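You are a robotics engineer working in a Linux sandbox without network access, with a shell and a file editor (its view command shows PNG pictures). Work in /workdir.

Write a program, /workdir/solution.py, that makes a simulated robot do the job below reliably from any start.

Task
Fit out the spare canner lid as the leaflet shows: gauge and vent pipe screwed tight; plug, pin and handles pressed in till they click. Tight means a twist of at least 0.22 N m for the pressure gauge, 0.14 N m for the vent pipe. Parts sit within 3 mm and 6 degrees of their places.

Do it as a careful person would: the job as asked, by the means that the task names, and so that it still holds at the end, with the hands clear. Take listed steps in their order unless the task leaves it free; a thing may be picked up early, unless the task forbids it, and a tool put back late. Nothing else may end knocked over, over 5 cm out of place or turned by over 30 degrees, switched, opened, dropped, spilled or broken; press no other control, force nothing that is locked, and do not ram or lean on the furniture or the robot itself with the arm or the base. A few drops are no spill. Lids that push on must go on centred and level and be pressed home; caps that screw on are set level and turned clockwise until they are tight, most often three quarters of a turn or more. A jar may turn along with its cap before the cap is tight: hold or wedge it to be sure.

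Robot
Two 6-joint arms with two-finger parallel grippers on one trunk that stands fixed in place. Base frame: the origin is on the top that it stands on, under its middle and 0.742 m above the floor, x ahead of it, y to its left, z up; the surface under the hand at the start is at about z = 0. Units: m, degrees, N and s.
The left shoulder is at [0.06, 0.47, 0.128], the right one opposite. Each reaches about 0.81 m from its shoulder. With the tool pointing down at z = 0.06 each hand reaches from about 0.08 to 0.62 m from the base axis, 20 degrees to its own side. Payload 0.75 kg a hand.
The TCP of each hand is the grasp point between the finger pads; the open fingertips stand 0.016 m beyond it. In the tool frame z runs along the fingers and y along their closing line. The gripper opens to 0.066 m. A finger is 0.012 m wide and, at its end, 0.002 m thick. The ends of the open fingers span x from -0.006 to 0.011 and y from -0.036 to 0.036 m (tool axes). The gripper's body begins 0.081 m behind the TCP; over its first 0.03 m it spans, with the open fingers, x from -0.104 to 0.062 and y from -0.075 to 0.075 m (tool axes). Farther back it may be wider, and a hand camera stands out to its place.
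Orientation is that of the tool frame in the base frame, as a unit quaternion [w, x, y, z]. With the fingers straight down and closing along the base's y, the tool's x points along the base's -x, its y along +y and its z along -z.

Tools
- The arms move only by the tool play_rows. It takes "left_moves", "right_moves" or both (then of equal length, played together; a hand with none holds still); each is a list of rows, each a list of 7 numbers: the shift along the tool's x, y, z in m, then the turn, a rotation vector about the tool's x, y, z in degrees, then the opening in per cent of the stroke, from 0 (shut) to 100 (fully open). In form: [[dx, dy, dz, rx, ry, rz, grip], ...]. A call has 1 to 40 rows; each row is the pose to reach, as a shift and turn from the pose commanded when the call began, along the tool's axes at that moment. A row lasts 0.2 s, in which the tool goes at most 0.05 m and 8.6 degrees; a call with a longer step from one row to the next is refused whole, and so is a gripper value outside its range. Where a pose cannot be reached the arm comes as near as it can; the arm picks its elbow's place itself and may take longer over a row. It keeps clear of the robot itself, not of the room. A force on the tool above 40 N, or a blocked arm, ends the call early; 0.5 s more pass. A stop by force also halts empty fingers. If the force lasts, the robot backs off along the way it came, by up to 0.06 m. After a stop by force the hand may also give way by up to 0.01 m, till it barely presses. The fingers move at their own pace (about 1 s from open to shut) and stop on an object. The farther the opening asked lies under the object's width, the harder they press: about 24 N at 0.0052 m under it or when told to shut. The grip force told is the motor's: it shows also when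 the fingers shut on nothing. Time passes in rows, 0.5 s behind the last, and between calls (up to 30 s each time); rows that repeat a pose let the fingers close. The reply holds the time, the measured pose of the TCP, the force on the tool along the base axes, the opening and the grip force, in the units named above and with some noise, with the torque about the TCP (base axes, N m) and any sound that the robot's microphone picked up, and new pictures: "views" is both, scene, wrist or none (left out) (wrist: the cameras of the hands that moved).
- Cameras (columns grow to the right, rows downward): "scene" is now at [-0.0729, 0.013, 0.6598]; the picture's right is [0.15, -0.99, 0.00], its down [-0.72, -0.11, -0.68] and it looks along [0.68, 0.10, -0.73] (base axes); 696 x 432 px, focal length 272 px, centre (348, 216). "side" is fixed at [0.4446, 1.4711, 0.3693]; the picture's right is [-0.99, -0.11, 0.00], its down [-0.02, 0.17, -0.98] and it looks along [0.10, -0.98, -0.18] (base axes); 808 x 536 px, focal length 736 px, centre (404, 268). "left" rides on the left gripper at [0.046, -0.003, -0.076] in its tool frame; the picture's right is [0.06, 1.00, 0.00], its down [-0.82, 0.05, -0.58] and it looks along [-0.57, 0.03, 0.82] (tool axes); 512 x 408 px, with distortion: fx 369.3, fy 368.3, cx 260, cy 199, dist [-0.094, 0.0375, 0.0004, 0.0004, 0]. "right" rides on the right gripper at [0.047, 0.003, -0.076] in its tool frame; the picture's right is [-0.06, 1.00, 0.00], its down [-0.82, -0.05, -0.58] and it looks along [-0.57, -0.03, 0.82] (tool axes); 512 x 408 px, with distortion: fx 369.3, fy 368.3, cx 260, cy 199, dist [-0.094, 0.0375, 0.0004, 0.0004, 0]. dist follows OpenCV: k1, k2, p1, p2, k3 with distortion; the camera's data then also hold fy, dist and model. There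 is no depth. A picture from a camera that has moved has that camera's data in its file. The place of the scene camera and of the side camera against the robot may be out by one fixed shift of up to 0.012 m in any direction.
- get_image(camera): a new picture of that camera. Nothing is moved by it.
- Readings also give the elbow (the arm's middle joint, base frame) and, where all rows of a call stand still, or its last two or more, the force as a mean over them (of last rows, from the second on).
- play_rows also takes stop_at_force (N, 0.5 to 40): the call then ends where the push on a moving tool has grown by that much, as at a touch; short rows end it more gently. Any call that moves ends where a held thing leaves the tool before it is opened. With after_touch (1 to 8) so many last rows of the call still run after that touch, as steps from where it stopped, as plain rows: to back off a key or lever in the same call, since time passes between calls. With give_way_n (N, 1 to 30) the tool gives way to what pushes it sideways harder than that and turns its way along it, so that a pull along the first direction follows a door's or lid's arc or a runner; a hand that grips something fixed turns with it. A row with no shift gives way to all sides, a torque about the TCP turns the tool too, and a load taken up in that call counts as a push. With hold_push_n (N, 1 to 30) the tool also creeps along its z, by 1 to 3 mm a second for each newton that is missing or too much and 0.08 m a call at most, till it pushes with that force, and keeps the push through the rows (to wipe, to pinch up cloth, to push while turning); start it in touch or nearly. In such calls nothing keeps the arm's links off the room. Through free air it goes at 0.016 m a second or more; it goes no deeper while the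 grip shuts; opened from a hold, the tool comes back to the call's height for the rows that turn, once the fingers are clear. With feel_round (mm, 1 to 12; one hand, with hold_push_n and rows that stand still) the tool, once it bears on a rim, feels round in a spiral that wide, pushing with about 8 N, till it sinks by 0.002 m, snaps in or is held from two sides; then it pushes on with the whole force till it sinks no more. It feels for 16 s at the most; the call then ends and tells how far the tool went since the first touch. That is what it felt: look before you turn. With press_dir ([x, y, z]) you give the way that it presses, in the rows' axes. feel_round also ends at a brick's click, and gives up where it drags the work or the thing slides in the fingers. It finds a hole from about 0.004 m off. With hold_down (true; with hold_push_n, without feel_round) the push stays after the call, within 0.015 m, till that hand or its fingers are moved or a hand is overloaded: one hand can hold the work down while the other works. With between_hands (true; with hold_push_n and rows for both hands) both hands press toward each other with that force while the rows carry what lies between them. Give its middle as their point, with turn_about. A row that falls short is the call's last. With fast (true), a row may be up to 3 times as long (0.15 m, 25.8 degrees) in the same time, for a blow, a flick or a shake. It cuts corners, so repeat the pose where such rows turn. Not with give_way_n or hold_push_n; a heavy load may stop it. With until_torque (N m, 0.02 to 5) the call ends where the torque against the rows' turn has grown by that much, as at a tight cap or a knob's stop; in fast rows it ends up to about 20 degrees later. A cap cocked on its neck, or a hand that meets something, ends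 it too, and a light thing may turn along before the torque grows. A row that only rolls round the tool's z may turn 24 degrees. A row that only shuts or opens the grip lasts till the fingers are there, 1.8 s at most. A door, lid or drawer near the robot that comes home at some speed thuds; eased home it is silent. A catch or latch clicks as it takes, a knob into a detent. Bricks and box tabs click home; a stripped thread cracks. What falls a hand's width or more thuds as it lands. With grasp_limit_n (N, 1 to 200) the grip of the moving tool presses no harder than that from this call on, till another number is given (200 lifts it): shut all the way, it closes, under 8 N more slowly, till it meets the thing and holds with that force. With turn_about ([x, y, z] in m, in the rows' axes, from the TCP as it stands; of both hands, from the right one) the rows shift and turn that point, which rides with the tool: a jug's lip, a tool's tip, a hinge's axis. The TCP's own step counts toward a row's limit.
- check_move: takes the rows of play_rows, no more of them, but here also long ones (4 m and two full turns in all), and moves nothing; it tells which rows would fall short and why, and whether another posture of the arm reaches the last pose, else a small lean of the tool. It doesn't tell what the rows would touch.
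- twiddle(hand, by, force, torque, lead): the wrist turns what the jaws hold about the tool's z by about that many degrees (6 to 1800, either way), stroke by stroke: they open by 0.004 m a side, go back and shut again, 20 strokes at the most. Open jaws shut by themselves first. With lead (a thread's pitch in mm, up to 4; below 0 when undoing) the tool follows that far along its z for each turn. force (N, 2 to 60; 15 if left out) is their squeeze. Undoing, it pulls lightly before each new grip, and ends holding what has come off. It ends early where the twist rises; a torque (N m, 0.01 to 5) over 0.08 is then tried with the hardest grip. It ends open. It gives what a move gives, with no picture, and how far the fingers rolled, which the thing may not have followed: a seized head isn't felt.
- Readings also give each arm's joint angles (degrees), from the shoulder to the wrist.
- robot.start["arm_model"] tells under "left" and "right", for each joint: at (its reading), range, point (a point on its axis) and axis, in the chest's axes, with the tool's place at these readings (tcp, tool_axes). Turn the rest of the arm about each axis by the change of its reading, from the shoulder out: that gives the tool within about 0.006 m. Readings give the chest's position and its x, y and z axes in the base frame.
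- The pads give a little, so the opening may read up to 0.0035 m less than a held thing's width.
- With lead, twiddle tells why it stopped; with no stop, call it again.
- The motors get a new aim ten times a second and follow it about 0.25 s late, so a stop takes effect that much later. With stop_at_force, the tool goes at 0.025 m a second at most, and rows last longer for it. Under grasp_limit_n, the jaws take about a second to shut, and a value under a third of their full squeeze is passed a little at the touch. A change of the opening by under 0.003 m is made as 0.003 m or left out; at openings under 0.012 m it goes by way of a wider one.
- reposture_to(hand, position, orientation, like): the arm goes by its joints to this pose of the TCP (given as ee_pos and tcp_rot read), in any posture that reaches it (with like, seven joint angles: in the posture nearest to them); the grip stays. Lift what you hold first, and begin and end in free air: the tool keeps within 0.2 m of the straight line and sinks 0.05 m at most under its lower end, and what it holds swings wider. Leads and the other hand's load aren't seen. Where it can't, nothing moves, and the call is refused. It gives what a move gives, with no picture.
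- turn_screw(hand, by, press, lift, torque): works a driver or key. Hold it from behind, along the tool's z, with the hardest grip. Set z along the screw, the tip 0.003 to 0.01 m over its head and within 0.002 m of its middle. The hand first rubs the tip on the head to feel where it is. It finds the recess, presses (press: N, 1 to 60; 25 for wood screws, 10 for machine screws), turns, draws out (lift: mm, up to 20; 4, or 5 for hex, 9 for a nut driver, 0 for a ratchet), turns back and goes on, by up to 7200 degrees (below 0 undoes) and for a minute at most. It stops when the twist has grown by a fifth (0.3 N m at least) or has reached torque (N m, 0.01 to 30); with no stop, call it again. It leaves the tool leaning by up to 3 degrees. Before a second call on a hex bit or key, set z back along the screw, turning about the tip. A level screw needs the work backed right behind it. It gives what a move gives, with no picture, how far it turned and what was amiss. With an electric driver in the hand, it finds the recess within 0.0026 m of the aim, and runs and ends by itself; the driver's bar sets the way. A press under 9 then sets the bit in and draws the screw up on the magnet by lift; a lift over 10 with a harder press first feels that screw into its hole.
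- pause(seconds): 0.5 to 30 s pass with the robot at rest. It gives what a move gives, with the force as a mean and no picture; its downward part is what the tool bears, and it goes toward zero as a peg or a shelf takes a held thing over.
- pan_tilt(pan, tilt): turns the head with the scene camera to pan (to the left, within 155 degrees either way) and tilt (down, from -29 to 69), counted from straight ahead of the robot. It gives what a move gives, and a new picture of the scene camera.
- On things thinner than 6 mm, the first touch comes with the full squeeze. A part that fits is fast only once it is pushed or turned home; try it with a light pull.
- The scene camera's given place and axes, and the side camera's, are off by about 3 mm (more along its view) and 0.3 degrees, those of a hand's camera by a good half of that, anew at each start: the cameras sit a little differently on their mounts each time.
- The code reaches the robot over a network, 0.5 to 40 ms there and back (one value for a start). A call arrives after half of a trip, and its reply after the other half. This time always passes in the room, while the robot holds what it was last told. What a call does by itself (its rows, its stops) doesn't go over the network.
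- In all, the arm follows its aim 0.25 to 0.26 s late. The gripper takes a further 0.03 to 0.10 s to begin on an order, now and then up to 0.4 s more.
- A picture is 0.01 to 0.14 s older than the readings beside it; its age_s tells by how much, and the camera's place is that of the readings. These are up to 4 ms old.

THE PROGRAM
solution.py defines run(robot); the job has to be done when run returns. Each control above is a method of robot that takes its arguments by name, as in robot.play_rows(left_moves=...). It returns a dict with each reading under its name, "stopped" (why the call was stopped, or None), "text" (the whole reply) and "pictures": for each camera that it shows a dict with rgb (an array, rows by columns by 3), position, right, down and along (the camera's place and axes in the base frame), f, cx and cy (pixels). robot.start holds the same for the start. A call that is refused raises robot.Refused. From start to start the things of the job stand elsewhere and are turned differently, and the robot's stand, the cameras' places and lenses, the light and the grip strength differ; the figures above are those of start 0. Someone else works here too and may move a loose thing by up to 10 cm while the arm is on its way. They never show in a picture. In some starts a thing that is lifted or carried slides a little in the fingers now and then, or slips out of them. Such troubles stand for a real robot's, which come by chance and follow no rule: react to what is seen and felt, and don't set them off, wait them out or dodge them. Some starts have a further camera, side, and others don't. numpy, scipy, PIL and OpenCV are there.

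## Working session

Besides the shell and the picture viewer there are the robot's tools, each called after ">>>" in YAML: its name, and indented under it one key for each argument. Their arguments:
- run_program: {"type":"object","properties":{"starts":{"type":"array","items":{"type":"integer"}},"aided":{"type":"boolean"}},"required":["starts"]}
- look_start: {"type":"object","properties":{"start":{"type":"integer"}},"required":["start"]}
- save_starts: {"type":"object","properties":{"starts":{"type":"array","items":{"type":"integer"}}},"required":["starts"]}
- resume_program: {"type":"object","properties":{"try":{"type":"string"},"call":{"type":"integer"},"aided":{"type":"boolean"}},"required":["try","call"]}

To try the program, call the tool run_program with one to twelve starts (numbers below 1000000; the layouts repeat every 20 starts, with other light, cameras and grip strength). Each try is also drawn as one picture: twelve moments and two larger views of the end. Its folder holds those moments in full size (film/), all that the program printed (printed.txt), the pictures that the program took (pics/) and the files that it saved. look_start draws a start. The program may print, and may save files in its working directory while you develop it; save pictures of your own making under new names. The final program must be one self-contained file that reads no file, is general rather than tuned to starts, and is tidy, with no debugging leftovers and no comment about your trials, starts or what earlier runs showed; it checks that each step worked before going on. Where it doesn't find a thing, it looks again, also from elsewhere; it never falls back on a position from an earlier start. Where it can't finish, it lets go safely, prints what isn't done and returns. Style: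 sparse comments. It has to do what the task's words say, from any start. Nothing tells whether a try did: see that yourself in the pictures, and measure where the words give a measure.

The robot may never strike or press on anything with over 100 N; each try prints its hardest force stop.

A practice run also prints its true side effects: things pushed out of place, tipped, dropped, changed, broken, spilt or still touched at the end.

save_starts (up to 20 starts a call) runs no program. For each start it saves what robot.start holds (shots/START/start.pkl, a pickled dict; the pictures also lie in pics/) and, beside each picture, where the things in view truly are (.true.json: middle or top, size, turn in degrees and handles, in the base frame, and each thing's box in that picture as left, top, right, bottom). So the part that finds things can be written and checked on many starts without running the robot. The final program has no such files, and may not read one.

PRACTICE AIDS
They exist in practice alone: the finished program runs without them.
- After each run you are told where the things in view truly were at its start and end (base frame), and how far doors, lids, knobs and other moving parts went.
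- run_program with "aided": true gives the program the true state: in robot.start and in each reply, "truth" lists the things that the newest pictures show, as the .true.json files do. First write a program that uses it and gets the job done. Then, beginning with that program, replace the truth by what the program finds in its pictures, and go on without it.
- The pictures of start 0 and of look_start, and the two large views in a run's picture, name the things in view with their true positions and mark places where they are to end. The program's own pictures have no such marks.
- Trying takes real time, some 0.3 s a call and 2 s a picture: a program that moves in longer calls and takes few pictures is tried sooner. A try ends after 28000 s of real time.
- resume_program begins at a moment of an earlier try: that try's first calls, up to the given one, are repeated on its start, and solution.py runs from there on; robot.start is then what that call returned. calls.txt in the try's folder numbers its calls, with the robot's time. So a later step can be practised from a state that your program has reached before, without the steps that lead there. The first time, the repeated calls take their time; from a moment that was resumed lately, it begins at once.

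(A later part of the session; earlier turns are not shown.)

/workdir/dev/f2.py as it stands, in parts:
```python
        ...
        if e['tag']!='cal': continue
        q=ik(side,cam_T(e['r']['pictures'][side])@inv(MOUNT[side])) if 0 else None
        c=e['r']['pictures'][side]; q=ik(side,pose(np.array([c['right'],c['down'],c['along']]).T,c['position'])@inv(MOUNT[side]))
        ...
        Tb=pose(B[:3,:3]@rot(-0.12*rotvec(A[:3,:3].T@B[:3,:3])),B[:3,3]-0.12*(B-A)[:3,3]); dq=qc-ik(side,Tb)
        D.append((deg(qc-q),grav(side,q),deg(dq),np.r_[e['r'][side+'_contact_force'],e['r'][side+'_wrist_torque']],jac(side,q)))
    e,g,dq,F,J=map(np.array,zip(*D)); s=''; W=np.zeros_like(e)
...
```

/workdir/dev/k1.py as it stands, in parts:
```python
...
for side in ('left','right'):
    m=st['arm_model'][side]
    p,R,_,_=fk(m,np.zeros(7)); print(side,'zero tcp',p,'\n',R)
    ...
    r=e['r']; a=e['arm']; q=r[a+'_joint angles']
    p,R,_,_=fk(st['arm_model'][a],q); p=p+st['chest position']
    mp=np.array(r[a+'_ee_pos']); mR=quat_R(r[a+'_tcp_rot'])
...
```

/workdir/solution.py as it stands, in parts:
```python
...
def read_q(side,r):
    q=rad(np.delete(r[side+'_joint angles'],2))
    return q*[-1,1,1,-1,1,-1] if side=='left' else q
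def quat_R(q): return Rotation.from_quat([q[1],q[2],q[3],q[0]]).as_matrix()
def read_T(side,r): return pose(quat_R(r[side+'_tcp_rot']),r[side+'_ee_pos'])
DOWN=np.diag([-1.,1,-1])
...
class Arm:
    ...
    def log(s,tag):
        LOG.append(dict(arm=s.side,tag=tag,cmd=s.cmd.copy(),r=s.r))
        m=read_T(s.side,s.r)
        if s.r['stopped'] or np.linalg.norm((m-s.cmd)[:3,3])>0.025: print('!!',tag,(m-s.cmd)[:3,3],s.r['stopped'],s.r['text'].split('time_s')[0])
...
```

View /workdir/view/a.png

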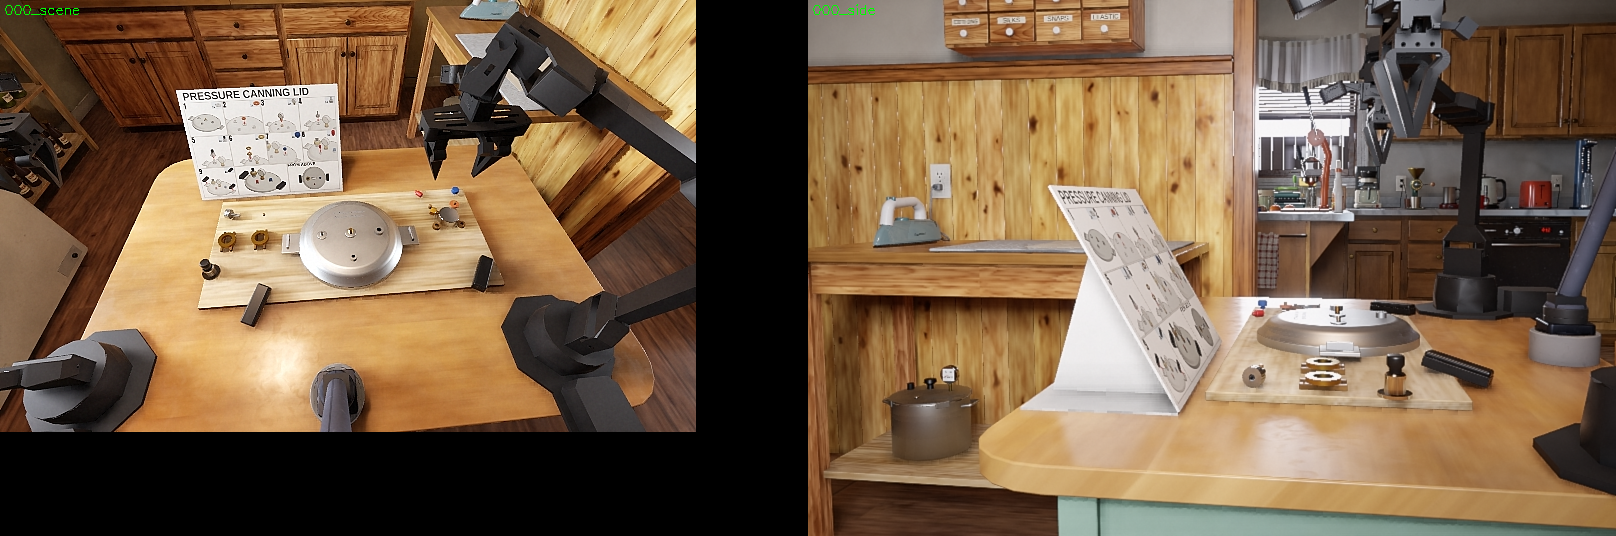

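```bash
cd /workdir; mkdir -p src; cat > src/a_math.py <<'E'
"""Fit out the spare canner lid: washer, gauge, vent pipe, weight, rings, plug, pin, handles.

All poses are 4 x 4 matrices in the lid's frame (origin on the table under the lid's middle).
Both arms are calibrated against the lid with their own cameras; parts are found by fitting
edge models to the pictures.
"""
import itertools

import cv2
import numpy as np
from scipy.spatial.transform import Rotation

X, Y, Z = np.eye(3)
MM = 0.001
rad, deg, norm = np.radians, np.degrees, np.linalg.norm


def rot(v):
    return cv2.Rodrigues(np.asarray(v, float))[0]


def rotvec(R):
    return Rotation.from_matrix(R).as_rotvec()


def pose(R=None, p=(0, 0, 0)):
    T = np.eye(4)
    if R is not None:
        T[:3, :3] = R
    T[:3, 3] = p
    return T


def shift(p):
    return pose(None, p)


def spin(axis, degrees):
    return pose(rot(axis * rad(degrees)))


def inv(T):
    return pose(T[:3, :3].T, -T[:3, :3].T @ T[:3, 3])


def apply(T, points):
    return np.asarray(points) @ T[:3, :3].T + T[:3, 3]


def twist(x):
    return pose(rot(x[3:]), x[:3])


def untwist(T):
    return np.r_[T[:3, 3], rotvec(T[:3, :3])]


def unit(v):
    return v / np.maximum(norm(v, axis=-1, keepdims=True), 1e-12)


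def angle(a, b):
    return deg(np.arccos(np.clip(unit(a) @ unit(b), -1, 1)))


def turn_onto(a, b):
    return rot(unit(np.cross(a, b) + 1e-9 * np.roll(a, 1)) * rad(angle(a, b)))


def between(A, B, t):
    R = A[:3, :3] @ rot(t * rotvec(A[:3, :3].T @ B[:3, :3]))
    return pose(R, A[:3, 3] + t * (B - A)[:3, 3])


def spread(mm, degrees):
    """Information matrix of a pose known to so many mm and degrees (one value or three each)."""
    return np.diag(np.r_[np.ones(3) * mm * MM, np.ones(3) * rad(degrees)] ** -2.0)


class Trouble(Exception):
    """A step that did not work out."""


E
cat > src/b_shapes.py <<'E'
# ---------------------------------------------------------------- shapes

class Solid:
    """A box, or a cylinder along its own z that may have a bore. Lengths in metres."""

    def __init__(self, T, half, round_, bore=0.0, edged=True):
        self.T, self.back, self.half = T, inv(T), np.array(half, float)
        self.round, self.bore, self.edged = round_, bore, edged

    def moved(self, T):
        return Solid(T @ self.T, self.half, self.round, self.bore, self.edged)

    def edges(self, eye, step):
        h, points, tangents = self.half, [], []

        def line(centre, axis):
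            n = max(1, round(2 * h[axis] / step))
            along = np.eye(3)[axis]
            points.append(centre + np.outer((np.arange(n) + 0.5) / n * 2 - 1, along * h[axis]))
            tangents.append(np.tile(along, (n, 1)))

        if self.round:
            for r in filter(None, (h[0], self.bore)):
                n = max(8, round(2 * np.pi * r / step))
                a = (np.arange(n) + 0.5) * 2 * np.pi / n
                for z in (-h[2], h[2]):
                    points.append(np.c_[r * np.cos(a), r * np.sin(a), np.full(n, z)])
                    tangents.append(np.c_[-np.sin(a), np.cos(a), np.zeros(n)])
            x, y, _ = apply(self.back, eye)
            if np.hypot(x, y) > h[0]:
                for a in np.arctan2(y, x) + np.arccos(h[0] / np.hypot(x, y)) * np.array([-1, 1]):
                    line(h[0] * np.array([np.cos(a), np.sin(a), 0]), 2)
        else:
            for axis, u, v in itertools.product(range(3), (-1, 1), (-1, 1)):
                line(np.roll([0, u, v], axis) * h, axis)
        return apply(self.T, np.vstack(points)), np.vstack(tangents) @ self.T[:3, :3].T

    def crossing(self, points, eye, skin=0.15 * MM):
        """Where the line from each point (0) to the eye (1) enters the solid, and if it does."""
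        p, h = apply(self.back, points), self.half - skin
        d = apply(self.back, eye) - p + 1e-12

        def in_circle(r):
            a, b = (d[:, :2] ** 2).sum(1), (p[:, :2] * d[:, :2]).sum(1)
            root = np.sqrt(np.maximum(b * b - a * ((p[:, :2] ** 2).sum(1) - r * r), 0))
            return (-b - root) / a, (-b + root) / a

        lo, hi = np.sort([(-h - p) / d, (h - p) / d], axis=0)
        if self.round:
            lo[:, :2], hi[:, :2] = (t[:, None] for t in in_circle(h[0]))
        lo, hi = lo.max(1), hi.min(1)
        if self.bore:
            start, end = in_circle(self.bore + skin)
            hi = np.where((start < hi) & (hi < end), start, hi)
        return hi, lo < hi

    def distance(self, points):
        p = np.abs(apply(self.back, points))
        if self.round:
            d = np.c_[np.hypot(p[:, 0], p[:, 1]), p[:, 2]] - self.half[1:]
        else:
            d = p - self.half
        return norm(np.maximum(d, 0), axis=1) + np.minimum(d.max(1), 0)


def disc(r, z0, z1, x=0, y=0, bore=0, edged=True):
    half = np.array([r, r, (z1 - z0) / 2]) * MM
    return Solid(shift(np.array([x, y, (z0 + z1) / 2]) * MM), half, True, bore * MM, edged)


def block(hx, hy, z0, z1, x=0, y=0, edged=True):
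    half = np.array([hx, hy, (z1 - z0) / 2]) * MM
    return Solid(shift(np.array([x, y, (z0 + z1) / 2]) * MM), half, False, 0, edged)


def placed(shape, T):
    return [solid.moved(T) for solid in shape]


def covered(shape, points, eye):
    hidden = np.zeros(len(points), bool)
    for solid in shape:
        at, hit = solid.crossing(points, eye)
        hidden |= hit & (at > 0)
    return hidden


def outline(shape, eye, step):
    """The edges of a shape that the eye sees: points, tangents, and which lie on its silhouette."""
    points, tangents = map(np.vstack, zip(*(s.edges(eye, step) for s in shape if s.edged)))
    hidden, inner = np.zeros((2, len(points)), bool)
    for solid in shape:
        at, hit = solid.crossing(points, eye)
        hidden |= hit & (at > 0)
        inner |= hit
    return points[~hidden], tangents[~hidden], ~inner[~hidden]


LID = [disc(135, 12, 26), disc(14, 53, 56.4), disc(4.2, 56.4, 71),
       disc(13, 53, 55.3, y=72), disc(3, 55.3, 65.5, y=72),
       disc(12, 53, 61.6, y=-72, bore=5.4), disc(9, 53, 61.6, x=-72, bore=3.9)]
for sign in (1, -1):
    LID += [block(29, 28, 21, 28.2, y=148 * sign), block(19.6, 2.7, 28.2, 40.2, y=160.4 * sign)]
LID += [disc(132 - 6.5 * k, 13, 31 + 5.45 * k, edged=False) for k in range(5)]
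BOARD = [block(160, 360, 0, 12, x=10)]


E
cat > src/c_vision.py <<'E'
# ---------------------------------------------------------------- pictures

class View:
    """One picture of a hand's camera; its pose follows the arm's current calibration."""

    def __init__(self, arm, picture):
        self.arm, self.q, self.gap, self.rgb = arm, arm.q.copy(), arm.gap, picture['rgb']
        self.focal = np.array([picture['f'], picture.get('fy', picture['f'])])
        self.centre = np.array([picture['cx'], picture['cy']])
        self.dist = picture.get('dist', np.zeros(5))
        self.size = np.array(self.rgb.shape[1::-1])
        self.smooth = cv2.GaussianBlur(self.rgb.astype(np.float32), (0, 0), 0.7)
        self.mean = cv2.GaussianBlur(self.smooth, (0, 0), 2.5) + 14
        self.free = self.past_fingers()
        self.maps = {}

    @property
    def T(self):
        return self.arm.camera(self.q)

    def project(self, points):
        k1, k2, p1, p2, _ = self.dist
        n = points[..., :2] / np.maximum(points[..., 2:], MM)
        x, y, r2 = n[..., :1], n[..., 1:], (n * n).sum(-1, keepdims=True)
        skew = np.concatenate([2 * p1 * x * y + p2 * (r2 + 2 * x * x),
                               2 * p2 * x * y + p1 * (r2 + 2 * y * y)], -1)
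        return (n * (1 + k1 * r2 + k2 * r2 * r2) + skew) * self.focal + self.centre

    def pixels(self, points):
        return self.project(apply(inv(self.T), points))

    def lookup(self, table, uv):
        u, v = np.moveaxis(np.clip(np.rint(uv), 0, self.size - 1).astype(int), -1, 0)
        return table[..., v, u]

    def past_fingers(self):
        mask = np.ones(self.rgb.shape[:2], np.uint8)
        for poly in ([(0,100),(150,100),(155,160),(50,408),(0,408)],[(512,120),(365,112),(362,170),(455,408),(512,408)]):
            cv2.fillPoly(mask,[np.array(poly)],0)
        mask[:3] = mask[-3:] = mask[:, :3] = mask[:, -3:] = 0
        return mask > 0

    def sample(self, shape, T, spacing, others=()):
        """Edge points of a shape at T with their pixels, image normals and silhouette flags."""
        M = inv(self.T) @ T
        eye = inv(M)[:3, 3]
        points, tangents, outer = outline(shape, eye, spacing * norm(eye) / self.focal[0])
        uv = self.project(apply(M, points))
        along = unit(self.project(apply(M, points + tangents * 1e-4)) - uv)
        seen = self.lookup(self.free, uv) & ~covered(others, apply(T, points), self.T[:3, 3])
        return points, uv, along[:, ::-1] * [1, -1], outer, seen

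    @staticmethod
    def contrast(change, mean):
        """Colour change against the local colour; a change of hue counts more than one of shade."""
        size = norm(mean, axis=-1, keepdims=True)
        shade = (change * mean).sum(-1, keepdims=True) / size ** 2 * mean
        return (shade + 2.5 * (change - shade)) / size

    def nearest_edges(self, uv, normals, reach):
        """Offset to the likeliest edge along each normal, and how clear that edge is."""
        s = np.arange(-reach - 1, reach + 1.01, 0.5)

        def profile(image, aside):
            grid = (uv + aside * normals[:, ::-1] * [1, -1])[:, None] + normals[:, None] * s[:, None]
            return cv2.remap(image, grid.astype(np.float32), None, cv2.INTER_LINEAR,
                             borderMode=cv2.BORDER_REPLICATE)

        colours = sum(profile(self.smooth, aside) for aside in (-1.5, 0, 1.5)) / 3
        change, s = colours[:, 2:] - colours[:, :-2], s[1:-1]
        size = norm(change, axis=2)
        e = norm(self.contrast(change, profile(self.mean, 0)[:, 1:-1]), axis=2)
        peak = (size[:, 1:-1] >= size[:, :-2]) & (size[:, 1:-1] > size[:, 2:])
        liking = peak * (e / (e + 0.06) * np.exp(-(s / reach) ** 2))[:, 1:-1]
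        i, k = np.arange(len(uv)), liking.argmax(1) + 1
        a, b, c = size[i, k - 1], size[i, k], size[i, k + 1]
        offset = s[k] + 0.5 * np.clip(0.5 * (a - c) / np.minimum(a - 2 * b + c, -1e-9), -0.5, 0.5)
        return offset, peak[i, k - 1] * e[i, k] ** 2 / (e[i, k] ** 2 + 0.04 ** 2)

    def responses(self, slack):
        """For eight directions: how much of an edge facing that way lies within slack pixels."""
        if slack not in self.maps:
            image = cv2.GaussianBlur(self.smooth, (0, 0), 0.7)
            gx, gy = (self.contrast(cv2.Sobel(image, -1, *d) / 8, self.mean) for d in ((1, 0), (0, 1)))
            xx, yy, xy = (gx * gx).sum(2), (gy * gy).sum(2), (gx * gy).sum(2)
            kernel = cv2.getStructuringElement(cv2.MORPH_ELLIPSE, (2 * slack + 1,) * 2)
            maps = []
            for a in np.arange(8) * np.pi / 8:
                e = (np.cos(a) ** 2 * xx + np.sin(2 * a) * xy + np.sin(a) ** 2 * yy).astype(np.float32)
                e = self.free * e / (e + 6 * (xx + yy - e) + 0.025 ** 2)
                maps.append(cv2.GaussianBlur(cv2.dilate(e, kernel), (0, 0), 0.3 + 0.6 * slack))
            self.maps[slack] = np.where(self.free, maps, 0.25).astype(np.float32)
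        return self.maps[slack]

    def score(self, uv, normals, slack):
        bins = np.rint(np.arctan2(normals[:, 1], normals[:, 0]) * 8 / np.pi).astype(int) % 8
        u, v = np.moveaxis(np.clip(np.rint(uv), 0, self.size - 1).astype(int), -1, 0)
        return self.responses(slack)[bins, v, u]


class Fit:
    """The pose of a shape that best matches the edges in some views, starting from a guess."""

    def __init__(self, shape, T, views, prior, reaches=(6, 4, 3, 2, 2), others=(), slop=0.0, spacing=3):
        guess, drift = T, np.zeros((len(views), 2))
        for reach in reaches:
            self.info, pull, found = np.zeros((6, 6)), np.zeros(6), []
            marks = []
            for view, d in zip(views, drift):
                points, uv, normals, outer, seen = view.sample(shape, T, spacing, others)
                if seen.sum() < 8:
                    found.append(None)
                    continue
                points, uv, normals, outer = points[seen], uv[seen], normals[seen], outer[seen]
                offset, clear = view.nearest_edges(uv + d, normals, reach)
                weight = np.where(outer, 1, 0.6)
                marks.append((weight * clear * np.exp(-(offset / 1.2) ** 2), weight))
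                weight = weight * clear / (1 + (offset / (0.35 * reach)) ** 2)
                M = inv(view.T) @ T
                J = np.array([((view.project(apply(M @ twist(step), points)) - uv) * normals).sum(1)
                              for step in np.eye(6) * 1e-5]).T / 1e-5
                J = np.c_[J, normals]
                H, g = J.T @ (J * weight[:, None]), J.T @ (weight * (offset + normals @ d))
                K = np.linalg.inv(H[6:, 6:] + np.eye(2) / (slop + 1e-3) ** 2)
                self.info += H[:6, :6] - H[:6, 6:] @ K @ H[6:, :6]
                pull += g[:6] - H[:6, 6:] @ K @ g[6:]
                found.append((K, H[6:, :6], g[6:]))
            x = np.linalg.solve(self.info + prior, pull + prior @ untwist(inv(T) @ guess))
            T = T @ twist(x)
            for k, terms in enumerate(found):
                if terms:
                    drift[k] = terms[0] @ (terms[2] - terms[1] @ x)
        self.T = T
        self.count = sum(len(w) for _, w in marks)
        self.quality = sum(m.sum() for m, _ in marks) / (sum(w.sum() for _, w in marks) + 5)


def peaks(scores, places, apart, count):
    """Indices of the best scores whose places lie apart from each other."""
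    scores, best = scores.astype(float), []
    while len(best) < count and np.isfinite(scores.max()):
        best.append(scores.argmax())
        scores[(np.abs(places - places[best[-1]]) < apart).all(1)] = -np.inf
    return best


def locate(shape, view, reach, turn, others=()):
    """Fit a shape that stands within reach (m) and turn (degrees) of where the view expects it."""
    points, _, normals, _, seen = view.sample(shape, np.eye(4), 8, others)
    if reach < 0.05:
        points, normals = points[seen], normals[seen]
    step = 4.5 * norm(view.T[:3, 3]) / view.focal[0]
    across = np.arange(-(reach // step), reach // step + 1) * step
    offsets = np.array(list(itertools.product(across, across, [0])))
    back = inv(view.T)
    guesses, scores = [], []
    for yaw, rise in itertools.product(np.arange(-turn, turn + 0.1, 3), (-0.01, 0, 0.01)):
        T = shift(Z * rise) @ spin(Z, yaw)
        uv = view.project(apply(back, apply(T, points) + offsets[:, None]))
        scores.append(view.score(uv, normals, 3).mean(1))
        guesses.append(np.c_[offsets + Z * rise, np.zeros((len(offsets), 2)), np.full(len(offsets), rad(yaw))])
    scores, guesses = np.concatenate(scores), np.vstack(guesses)
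    fits = [Fit(shape, twist(guesses[k]), [view], spread(10, 4), (10, 8, 6, 4, 3, 2, 2), others, spacing=4)
            for k in peaks(scores, guesses, [1.5 * step, 1.5 * step, 1, 1, 1, 0.07], 4)]
    return max(fits, key=lambda fit: fit.quality)


E
cat > src/d_arm.py <<'E'
# ---------------------------------------------------------------- arms

LINKS = np.array([[0, 0, 0], [0, 0, 0], [0.0595, 0, 0.3], [0, 0, 0.2], [0, 0, 0.1], [0, 0, 0.1997]])
AXES = np.array([Z, Y, Y, Z, Y, Z])
LOW, HIGH = rad([-175, -104, 2, -175, -105, -175]), rad([175, 70, 178, 175, 126, 175])
MASSES = [(1, (0.02, 0, 0.2), 0.8), (2, (0, 0, 0.1), 0.35), (3, (0, 0, 0.05), 0.4),
          (4, (0, 0, 0.05), 0.12), (5, (-0.005, 0, -0.115), 0.6)]
SAG = rad([0, 0.155, 0.11, 0.6, 0.5, 0])
DEAD_BAND = rad([0.22, 0.57, 0.42, 0.17, 0.12, 0.33])
STIFFNESS = np.array([43, 265, 227, 10.4, 37, 10.4])
STROKE = 0.066


def frames(q):
    """The frame after each joint, from the shoulder; the last one is the tool's."""
    links = (pose(rot(axis * value), link) for link, axis, value in zip(LINKS, AXES, q))
    return list(itertools.accumulate(links, np.matmul))


def jacobian(q, point=(0, 0, 0)):
    chain = frames(q)
    tip = apply(chain[-1], point)
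    axes = np.array([T[:3, :3] @ axis for T, axis in zip(chain, AXES)])
    return np.c_[np.cross(axes, tip - np.array(chain)[:, :3, 3]), axes].T


def sag(q):
    chain = frames(q)
    torque = [sum(np.cross(apply(chain[i], at) - chain[j][:3, 3], -9.8 * kg * Z)
                  for i, at, kg in MASSES if i >= j) @ chain[j][:3, :3] @ AXES[j] for j in range(6)]
    return SAG * torque


def joints_for(T, flipped=False):
    wrist = T[:3, 3] - LINKS[5, 2] * T[:3, 2]
    upper, fore, far = norm(LINKS[2]), LINKS[3, 2] + LINKS[4, 2], norm(wrist)
    if not 0.1 < far < upper + fore:
        return None
    bend = np.arctan2(LINKS[2, 0], LINKS[2, 2])
    waist = np.arctan2(wrist[1], wrist[0])
    shoulder = (np.arctan2(np.hypot(*wrist[:2]), wrist[2]) - bend
                - np.arccos((upper ** 2 + far ** 2 - fore ** 2) / (2 * upper * far)))
    elbow = np.arccos((far ** 2 - upper ** 2 - fore ** 2) / (2 * upper * fore)) + bend
    M, s = (rot(Z * waist) @ rot(Y * (shoulder + elbow))).T @ T[:3, :3], -1 if flipped else 1
    return np.array([waist, shoulder, elbow, np.arctan2(s * M[1, 2], s * M[0, 2]),
                     s * np.arccos(np.clip(M[2, 2], -1, 1)), np.arctan2(s * M[2, 1], -s * M[2, 0])])


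def facing(yaw=0.0, pitch=0.0):
    """Fingers down and the camera looking toward yaw; pitch swings the fingers that way."""
    return spin(Z, yaw) @ spin(Y, 180 - pitch)


class Arm:
    """One arm: its readings, its calibration against the lid, and moves that allow for friction."""

    def __init__(self, robot, side):
        self.robot, self.side, self.sign = robot, side, 1 if side == 'left' else -1
        start = robot.start
        self.shoulder = shift(np.add(start['chest position'], start['arm_model'][side]['point'][1]))
        self.read(start)
        picture = start['pictures'][side]
        self.nominal_mount = pose(inv(frames(self.q)[-1])[:3, :3] @ self.camera_axes(picture),
                                  (0.0464, -0.0028 * self.sign, -0.0761))
        self.home = shift((-0.3, 0, 0)) @ self.shoulder
        self.sightings, self.finger_info, self.finger_shift = [], np.zeros((6, 6)), np.zeros(6)
        self.adopt(np.zeros(18))
        self.opening, self.wind = STROKE, np.zeros(6)
        self.aim = self.q - sag(self.q)

    @staticmethod
    def camera_axes(picture):
        axes = np.array([picture['right'], picture['down'], picture['along']]).T
        return Rotation.from_matrix(axes).as_matrix()

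    def read(self, reply):
        self.reply, side = reply, self.side
        R = Rotation.from_quat(np.roll(reply[side + '_tcp_rot'], -1)).as_matrix()
        if side in reply.get('pictures', {}) and hasattr(self, 'nominal_mount'):
            R = self.camera_axes(reply['pictures'][side]) @ self.nominal_mount[:3, :3].T
        told = rad(np.delete(reply[side + '_joint angles'], 2)) * np.where(AXES[:, 2], -self.sign, 1)
        q = joints_for(inv(self.shoulder) @ pose(R, reply[side + '_ee_pos']), told[4] < 0)
        self.q = told if q is None or np.abs(q - told).max() > rad(3) else q
        self.gap = reply[side + '_finger_gap']
        self.force = np.array(reply[side + '_contact_force'])

    def adopt(self, errors):
        self.errors = errors
        self.base, self.offset = self.home @ twist(errors[:6]), errors[6:12]
        self.mount = twist(errors[12:]) @ self.nominal_mount

    def tool(self, q=None):
        return self.base @ frames((self.q if q is None else q) + self.offset)[-1]

    def camera(self, q):
        return self.tool(q) @ self.mount

    def joints(self, T, margin=4):
        q = joints_for(inv(self.base) @ T)
        if q is None:
            return None
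        q = q - self.offset
        inside = (q > LOW + rad(margin)).all() and (q < HIGH - rad(margin)).all()
        return q if inside and q[2] > rad(24 + margin) and q[4] > rad(8 + margin) else None

    def calibrate(self, view, fit):
        """Add a sighting of the lid; refit stand, joint offsets and camera mount to all of them."""
        seen = inv(view.T) @ fit.T
        doubt = 4 * np.linalg.inv(fit.info + spread(30, 10)) + np.linalg.inv(spread(0.4, 0.15))
        self.sightings.append((view.q, seen, np.linalg.cholesky(np.linalg.inv(doubt)).T))
        prior = np.r_[np.diag(spread((100, 100, 2.5), (0.2, 0.2, 10))), rad([0.5, 1, 1, 2.5, 2.5, 2.5]) ** -2,
                      np.diag(spread(2, 0.2))]
        prior = np.diag(prior)
        prior[12:, 12:] += self.finger_info
        centre = np.linalg.solve(prior, np.r_[np.zeros(12), self.finger_info @ self.finger_shift])

        def misfit(errors):
            self.adopt(errors)
            return np.concatenate([W @ untwist(inv(self.camera(q) @ M)) for q, M, W in self.sightings])

        x = self.errors
        for _ in range(4):
            r = misfit(x)
            J = np.array([misfit(x + step) - r for step in np.eye(18) * 1e-6]).T / 1e-6
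            weight = np.repeat(1 / (1 + (r.reshape(-1, 6) ** 2).sum(1) / 30), 6) if _ > 1 else np.ones(len(r))
            x = x - np.linalg.solve(J.T @ (J * weight[:, None]) + prior, J.T @ (weight * r) + prior @ (x - centre))
        self.adopt(x)

    def play(self, aims, **options):
        """Send joint aims as rows; returns why the call stopped early, if it did."""
        for k in range(0, len(aims), 40):
            back, rows = inv(frames(self.aim)[-1]), []
            for aim in aims[k:k + 40]:
                step = untwist(back @ frames(aim)[-1])
                rows.append([*step[:3].tolist(), *deg(step[3:]).tolist(), float(100 * self.opening / STROKE)])
            extra = options if k + 40 >= len(aims) else {}
            self.read(self.robot.play_rows(**{self.side + '_moves': rows}, **extra))
            self.aim = aim
            if self.reply['stopped']:
                self.lose_aim()
                return self.reply['stopped']
        return None

    def lose_aim(self):
        self.wind = np.zeros(6)
        self.aim = self.q - sag(self.q)

    def follow(self, path, hold=1, pace=1.0, **options):
        """Move through joint positions, leading each joint by its sag and its friction."""
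        trim = self.aim - (self.q - sag(self.q) + self.wind)
        aims, last, aim = [], self.q, self.aim
        fades = np.linspace(1, 0.5 if np.abs(path[-1] - self.q).max() > rad(15) else 1, len(path) + 1)[1:]
        for q, fade in zip(path, fades):
            self.wind = np.clip(self.wind + 4 * (q - last), -DEAD_BAND, DEAD_BAND)
            aims.append(q - sag(q) + self.wind + trim * fade)
            last = q
        rows = []
        for goal in aims:
            step = untwist(inv(frames(aim)[-1]) @ frames(goal)[-1])
            size = max(norm(step[:3]) / 0.035, norm(step[3:]) / rad(7), np.abs(goal - aim).max() / rad(9))
            n = int(np.ceil(size / pace + 1e-6))
            rows += [aim + (goal - aim) * k / n for k in range(1, n + 1)]
            aim = goal
        return self.play(rows + rows[-1:] * hold, **options)

    def swing(self, q, **options):
        n = int(np.abs(q - self.q).max() / rad(3.5)) + 1
        ease = [(1 - np.cos(np.pi * k / n)) / 2 for k in range(1, n + 1)]
        return self.follow([self.q + (q - self.q) * t for t in ease], **options)

    def slide(self, T, step=0.012, **options):
        """Move the tool along a straight line."""
        start = self.tool()
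        change = untwist(inv(start) @ T)
        n = int(max(norm(change[:3]) / step, norm(change[3:]) / rad(4))) + 1
        path = [self.joints(between(start, T, k / n), margin=0) for k in range(1, n + 1)]
        if any(q is None for q in path) or np.abs(np.diff([self.q] + path, axis=0)).max() > 1:
            raise Trouble('out of reach')
        return self.follow(path, **options)

    def settle(self, T, point=(0, 0, 0), within=(0.4, 0.4, 1.0), tilt=1.0, tries=14):
        """Nudge the joints until the tool's point is within so many mm of where T has it."""
        tolerance = np.r_[np.multiply(within, MM), rad([tilt] * 3)]
        for _ in range(tries):
            now = self.tool()
            error = np.r_[apply(T, point) - apply(now, point), rotvec(T[:3, :3] @ now[:3, :3].T)] / tolerance
            if norm(error[:2]) < 1 and np.abs(error[2:]).max() < 1:
                return True
            J = np.kron(np.eye(2), self.base[:3, :3]) @ jacobian(self.q + self.offset, point) / tolerance[:, None]
            grain = rad([0.08, 0.2, 0.15, 0.3, 0.25, 0.5])
            options = []
            for used in map(np.array, itertools.product((False, True), repeat=6)):
                dq = np.zeros(6)
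                A = J[:, used]
                dq[used] = np.linalg.solve(A.T @ A + np.diag(0.02 / grain[used] ** 2), A.T @ error)
                noise = 0.2 * (np.array([0.1, 0.15, 0.15, 0.1, 0.1, 0.1]) * rad(1) * norm(J, axis=0))[used] ** 2
                options.append((norm(J @ dq - error) ** 2 + noise.sum() + 9 * (not used.any()), dq))
            dq = min(options, key=lambda option: option[0])[1]
            wind = np.where(dq == 0, 0.7 * self.wind, np.clip(self.wind + 12 * dq, -0.8 * DEAD_BAND, 0.8 * DEAD_BAND))
            wind = np.where(dq * self.wind > 0, np.sign(dq) * np.maximum(np.abs(wind), np.abs(self.wind)), wind)
            change, self.wind = 0.8 * dq + wind - self.wind, wind
            if self.play([self.aim + change * t for t in (0.6, 1)]):
                break
        return False

    def look(self):
        self.play([self.aim], views='wrist')
        return View(self, self.reply['pictures'][self.side])

    def fingers(self, opening, force=200, rows=1):
        self.opening = float(np.clip(opening, 0, STROKE))
        self.play([self.aim] * rows, grasp_limit_n=force)

    def aimed_at(self, point, yaw, pitch, distance):
        """The tool pose from which the camera has a point in the clear part of its picture."""
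        T = facing(yaw, pitch)
        camera = T @ self.mount
        return shift(point - unit(camera[:3, 2] - 0.12 * camera[:3, 1]) * distance - camera[:3, 3]) @ T


E
cat > dev/logger.py <<'E'
import pickle
LOG=[]
def note(tag,**kw): LOG.append(dict(tag=tag,**kw))
def note_view(tag,v,**kw):
    a=v.arm; p=a.reply['pictures'][a.side]
    note(tag,side=a.side,q=v.q,gap=v.gap,pic=p,truth=a.reply.get('truth'),errors=a.errors.copy(),t=a.reply['time_s'],**kw)
def save_log(arms,start):
    pickle.dump(dict(log=LOG,start=start,errors={s:a.errors for s,a in arms.items()}),open('log.pkl','wb'))
E
cat > dev/t1.py <<'E'
def run(robot):
    arms={s:Arm(robot,s) for s in ('left','right')}
    try: run2(robot,arms)
    finally: save_log(arms,robot.start)
def run2(robot,arms):
    tr={}
    for t in robot.start['truth']: tr.setdefault(t['name'],[]).append(np.array(t['centre']))
    lid=tr['spare canner lid'][0]*[1,1,0]
    for a in arms.values(): a.swing(rad([-20*a.sign,-10,85,0,105,0]))
    rng=np.random.default_rng(0)
    for a in arms.values():
        g=a.sign
        plan=[((0,0.04*g,0.04),-60*g,-5,0.33),((0,0.06*g,0.04),-10*g,-15,0.25),((0,0.07*g,0.04),-120*g,-15,0.23),((0,0.06*g,0.04),-75*g,25,0.24),((0,0.14*g,0.03),-170*g,0,0.25),((0,0.16*g,0.03),10*g,10,0.24)]
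        for k,(pt,yaw,pitch,d) in enumerate(plan):
            q=a.joints(a.aimed_at(np.array(pt),yaw,pitch,d))
            if q is None: print('unreachable',k); continue
            a.swing(q); v=a.look(); f=locate(LID,v,0.13 if k==0 else 0.03,12 if k==0 else 6)
            print(a.side,k,'q %.2f n %d'%(f.quality,f.count),(untwist(f.T)*[1e3,1e3,1e3,57.3,57.3,57.3]).round(1),'joint err',deg(a.q-q).round(1))
            a.calibrate(v,f); note_view('cal',v)
        print((a.errors*([1e3]*3+[57.3]*9+[1e3]*3+[57.3]*3)).round(1))
        T0=shift((0,0.072*g,0.115))@facing(-70*g,0); a.swing(a.joints(T0))
        for k in range(10):
            T=shift(rng.uniform(-.012,.012,3))@T0; a.slide(T); e0=((a.tool()-T)[:3,3]*1000).round(1); t=a.reply['time_s']; ok=a.settle(T)
            print(e0,ok,round((a.reply['time_s']-t)/0.95),((a.tool()-T)[:3,3]*1000).round(1))
        for k in range(4):
            T=shift(rng.uniform(-.012,.012,3)+[0,0,0.01])@T0@spin(Y,-45); a.slide(T); e0=((a.tool()-T)[:3,3]*1000).round(1); t=a.reply['time_s']; ok=a.settle(T)
            print('tilt',e0,ok,round((a.reply['time_s']-t)/0.95),((a.tool()-T)[:3,3]*1000).round(1))
        a.swing(a.joints(shift((0,0.25*g,0.16))@facing(0,-25)))
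        for pt,yaw,pitch,d in (((0.05,0.27*g,0.02),0,-15,0.26),((0.06,0.27*g,0.02),-70*g,0,0.2),((0.06,0.27*g,0.02),40*g,10,0.2)):
            q=a.joints(a.aimed_at(np.array(pt),yaw,pitch,d))
            if q is not None: a.swing(q); note_view('far',a.look())
        a.swing(a.joints(shift((-0.12,0.2*g,0.13))@facing(-100*g,-25)))
        for gap in (66,56,45,36,27,21,14,0):
            a.fingers(gap*MM); note_view('gap',a.look())
        a.fingers(STROKE)
        for name,cs in tr.items():
            for c in cs:
                c=c-lid
                if c[1]*g<0 or name in('spare canner lid','canner board','canner leaflet','weight ring'): continue
                for yaw,pitch in ((0,-25),(-70*g,10),(50*g,20)):
                    q=a.joints(a.aimed_at(c,yaw,pitch,0.165 if name!='regulator weight' else 0.18))
                    if q is None: continue
                    a.slide(shift(Z*0.06)@a.tool()); a.swing(a.joints(shift(Z*0.05)@a.tool(q)) if a.joints(shift(Z*0.05)@a.tool(q)) is not None else q); a.swing(q); note_view(name,a.look())
        a.slide(shift(Z*0.1)@a.tool()); a.swing(rad([-20*a.sign,-10,85,0,105,0]))
E
cat > dev/mk.sh <<'E'
#!/bin/bash
# mk.sh test-file : core + logger + test
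cd /workdir; cat src/[a-y]_*.py > dev/core.py; cat dev/core.py dev/logger.py "$@" > solution.py; python3 -c "import ast;ast.parse(open('solution.py').read())"
E
chmod +x dev/mk.sh; dev/mk.sh dev/t1.py
cat > dev/off.py <<'E'
import sys,pickle,glob,time; sys.path.insert(0,'/workdir/dev')
from core import *
np.set_printoptions(suppress=True,linewidth=220,precision=4)
class Fake:
    def __init__(s,start): s.start=start
def load(run):
    d=pickle.load(open(f'/workdir/runs/{run}/log.pkl','rb')); arms={s:Arm(Fake(d['start']),s) for s in ('left','right')}
    for s,a in arms.items(): a.adopt(d['errors'][s])
    return d,arms
def view(e,arms):
    a=arms[e['side']]; a.q=e['q']; a.gap=e['gap']; return View(a,e['pic'])
def show(x): return (np.array(x)*[1e3,1e3,1e3,57.3,57.3,57.3]).round(1)
def overlay(v,items,sc=2,crop=None,flip=True,sp=3):
    im=cv2.resize(v.rgb[...,::-1],None,fx=sc,fy=sc,interpolation=cv2.INTER_CUBIC)
    for k,(shape,T) in enumerate(items):
        _,uv,_,_,seen=v.sample(shape,T,sp)
        for u in uv[seen]: cv2.circle(im,tuple(((u+.5)*sc*8-4).round().astype(int)),5,[(0,255,0),(255,0,255),(255,255,0),(0,0,255)][k%4],-1,cv2.LINE_AA,3)
    if crop is not None:
        (u,w),h=crop; h=int(h*sc); u=int(np.clip(u,0,511)*sc); w=int(np.clip(w,0,407)*sc); im=cv2.copyMakeBorder(im,h,h,h,h,0)[w:w+2*h,u:u+2*h]
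    return im[::-1,::-1].copy() if flip else im
def sheet(ims,cols,out='/workdir/view/a.png'):
    h=max(i.shape[0] for i in ims); w=max(i.shape[1] for i in ims); rows=(len(ims)+cols-1)//cols
    M=np.zeros((rows*h,cols*w,3),np.uint8)
    for k,i in enumerate(ims): M[k//cols*h:k//cols*h+i.shape[0],k%cols*w:k%cols*w+i.shape[1]]=i
    cv2.imwrite(out,M)
def label(im,t): cv2.putText(im,t,(3,12),0,0.42,(0,255,0),1); return im
E
cat > dev/q.py <<'E'
from off import *
for s in (0,4,6,8):
    st=pickle.load(open(f'shots/{s}/start.pkl','rb')); a=Arm(Fake(st),'left'); v=View(a,st['pictures']['left']); t=time.time()
    f=locate(LID,v,0.13,12); print(s,f.quality,f.count,show(untwist(f.T)),time.time()-t); a.calibrate(v,f); print(show(untwist(locate(LID,v,0.03,6).T)))
E
python3 dev/q.py
```

```text
Traceback (most recent call last):
  File "/workdir/dev/q.py", line 4, in <module>
    f=locate(LID,v,0.13,12); print(s,f.quality,f.count,show(untwist(f.T)),time.time()-t); a.calibrate(v,f); print(show(untwist(locate(LID,v,0.03,6).T)))
  File "/workdir/dev/core.py", line 353, in locate
    fits = [Fit(shape, twist(guesses[k]), [view], spread(10, 4), (10, 8, 6, 4, 3, 2, 2), others, spacing=4)
            ~~~^^^^^^^^^^^^^^^^^^^^^^^^^^^^^^^^^^^^^^^^^^^^^^^^^^^^^^^^^^^^^^^^^^^^^^^^^^^^^^^^^^^^^^^^^^^^
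  File "/workdir/dev/core.py", line 305, in __init__
    offset, clear = view.nearest_edges(uv + d, normals, reach)
                    ~~~~~~~~~~~~~~~~~~^^^^^^^^^^^^^^^^^^^^^^^^
  File "/workdir/dev/core.py", line 262, in nearest_edges
    e = norm(self.contrast(change, profile(self.mean, 0)[:, 1:-1]), axis=2)
             ~~~~~~~~~~~~~^^^^^^^^^^^^^^^^^^^^^^^^^^^^^^^^^^^^^^^^
  File "/workdir/dev/core.py", line 247, in contrast
    shade = (change * mean).sum(-1, keepdims=True) / size ** 2 * mean
             ~~~~~~~^~~~~~
ValueError: operands could not be broadcast together with shapes (240,43,3) (240,41,3) 
```

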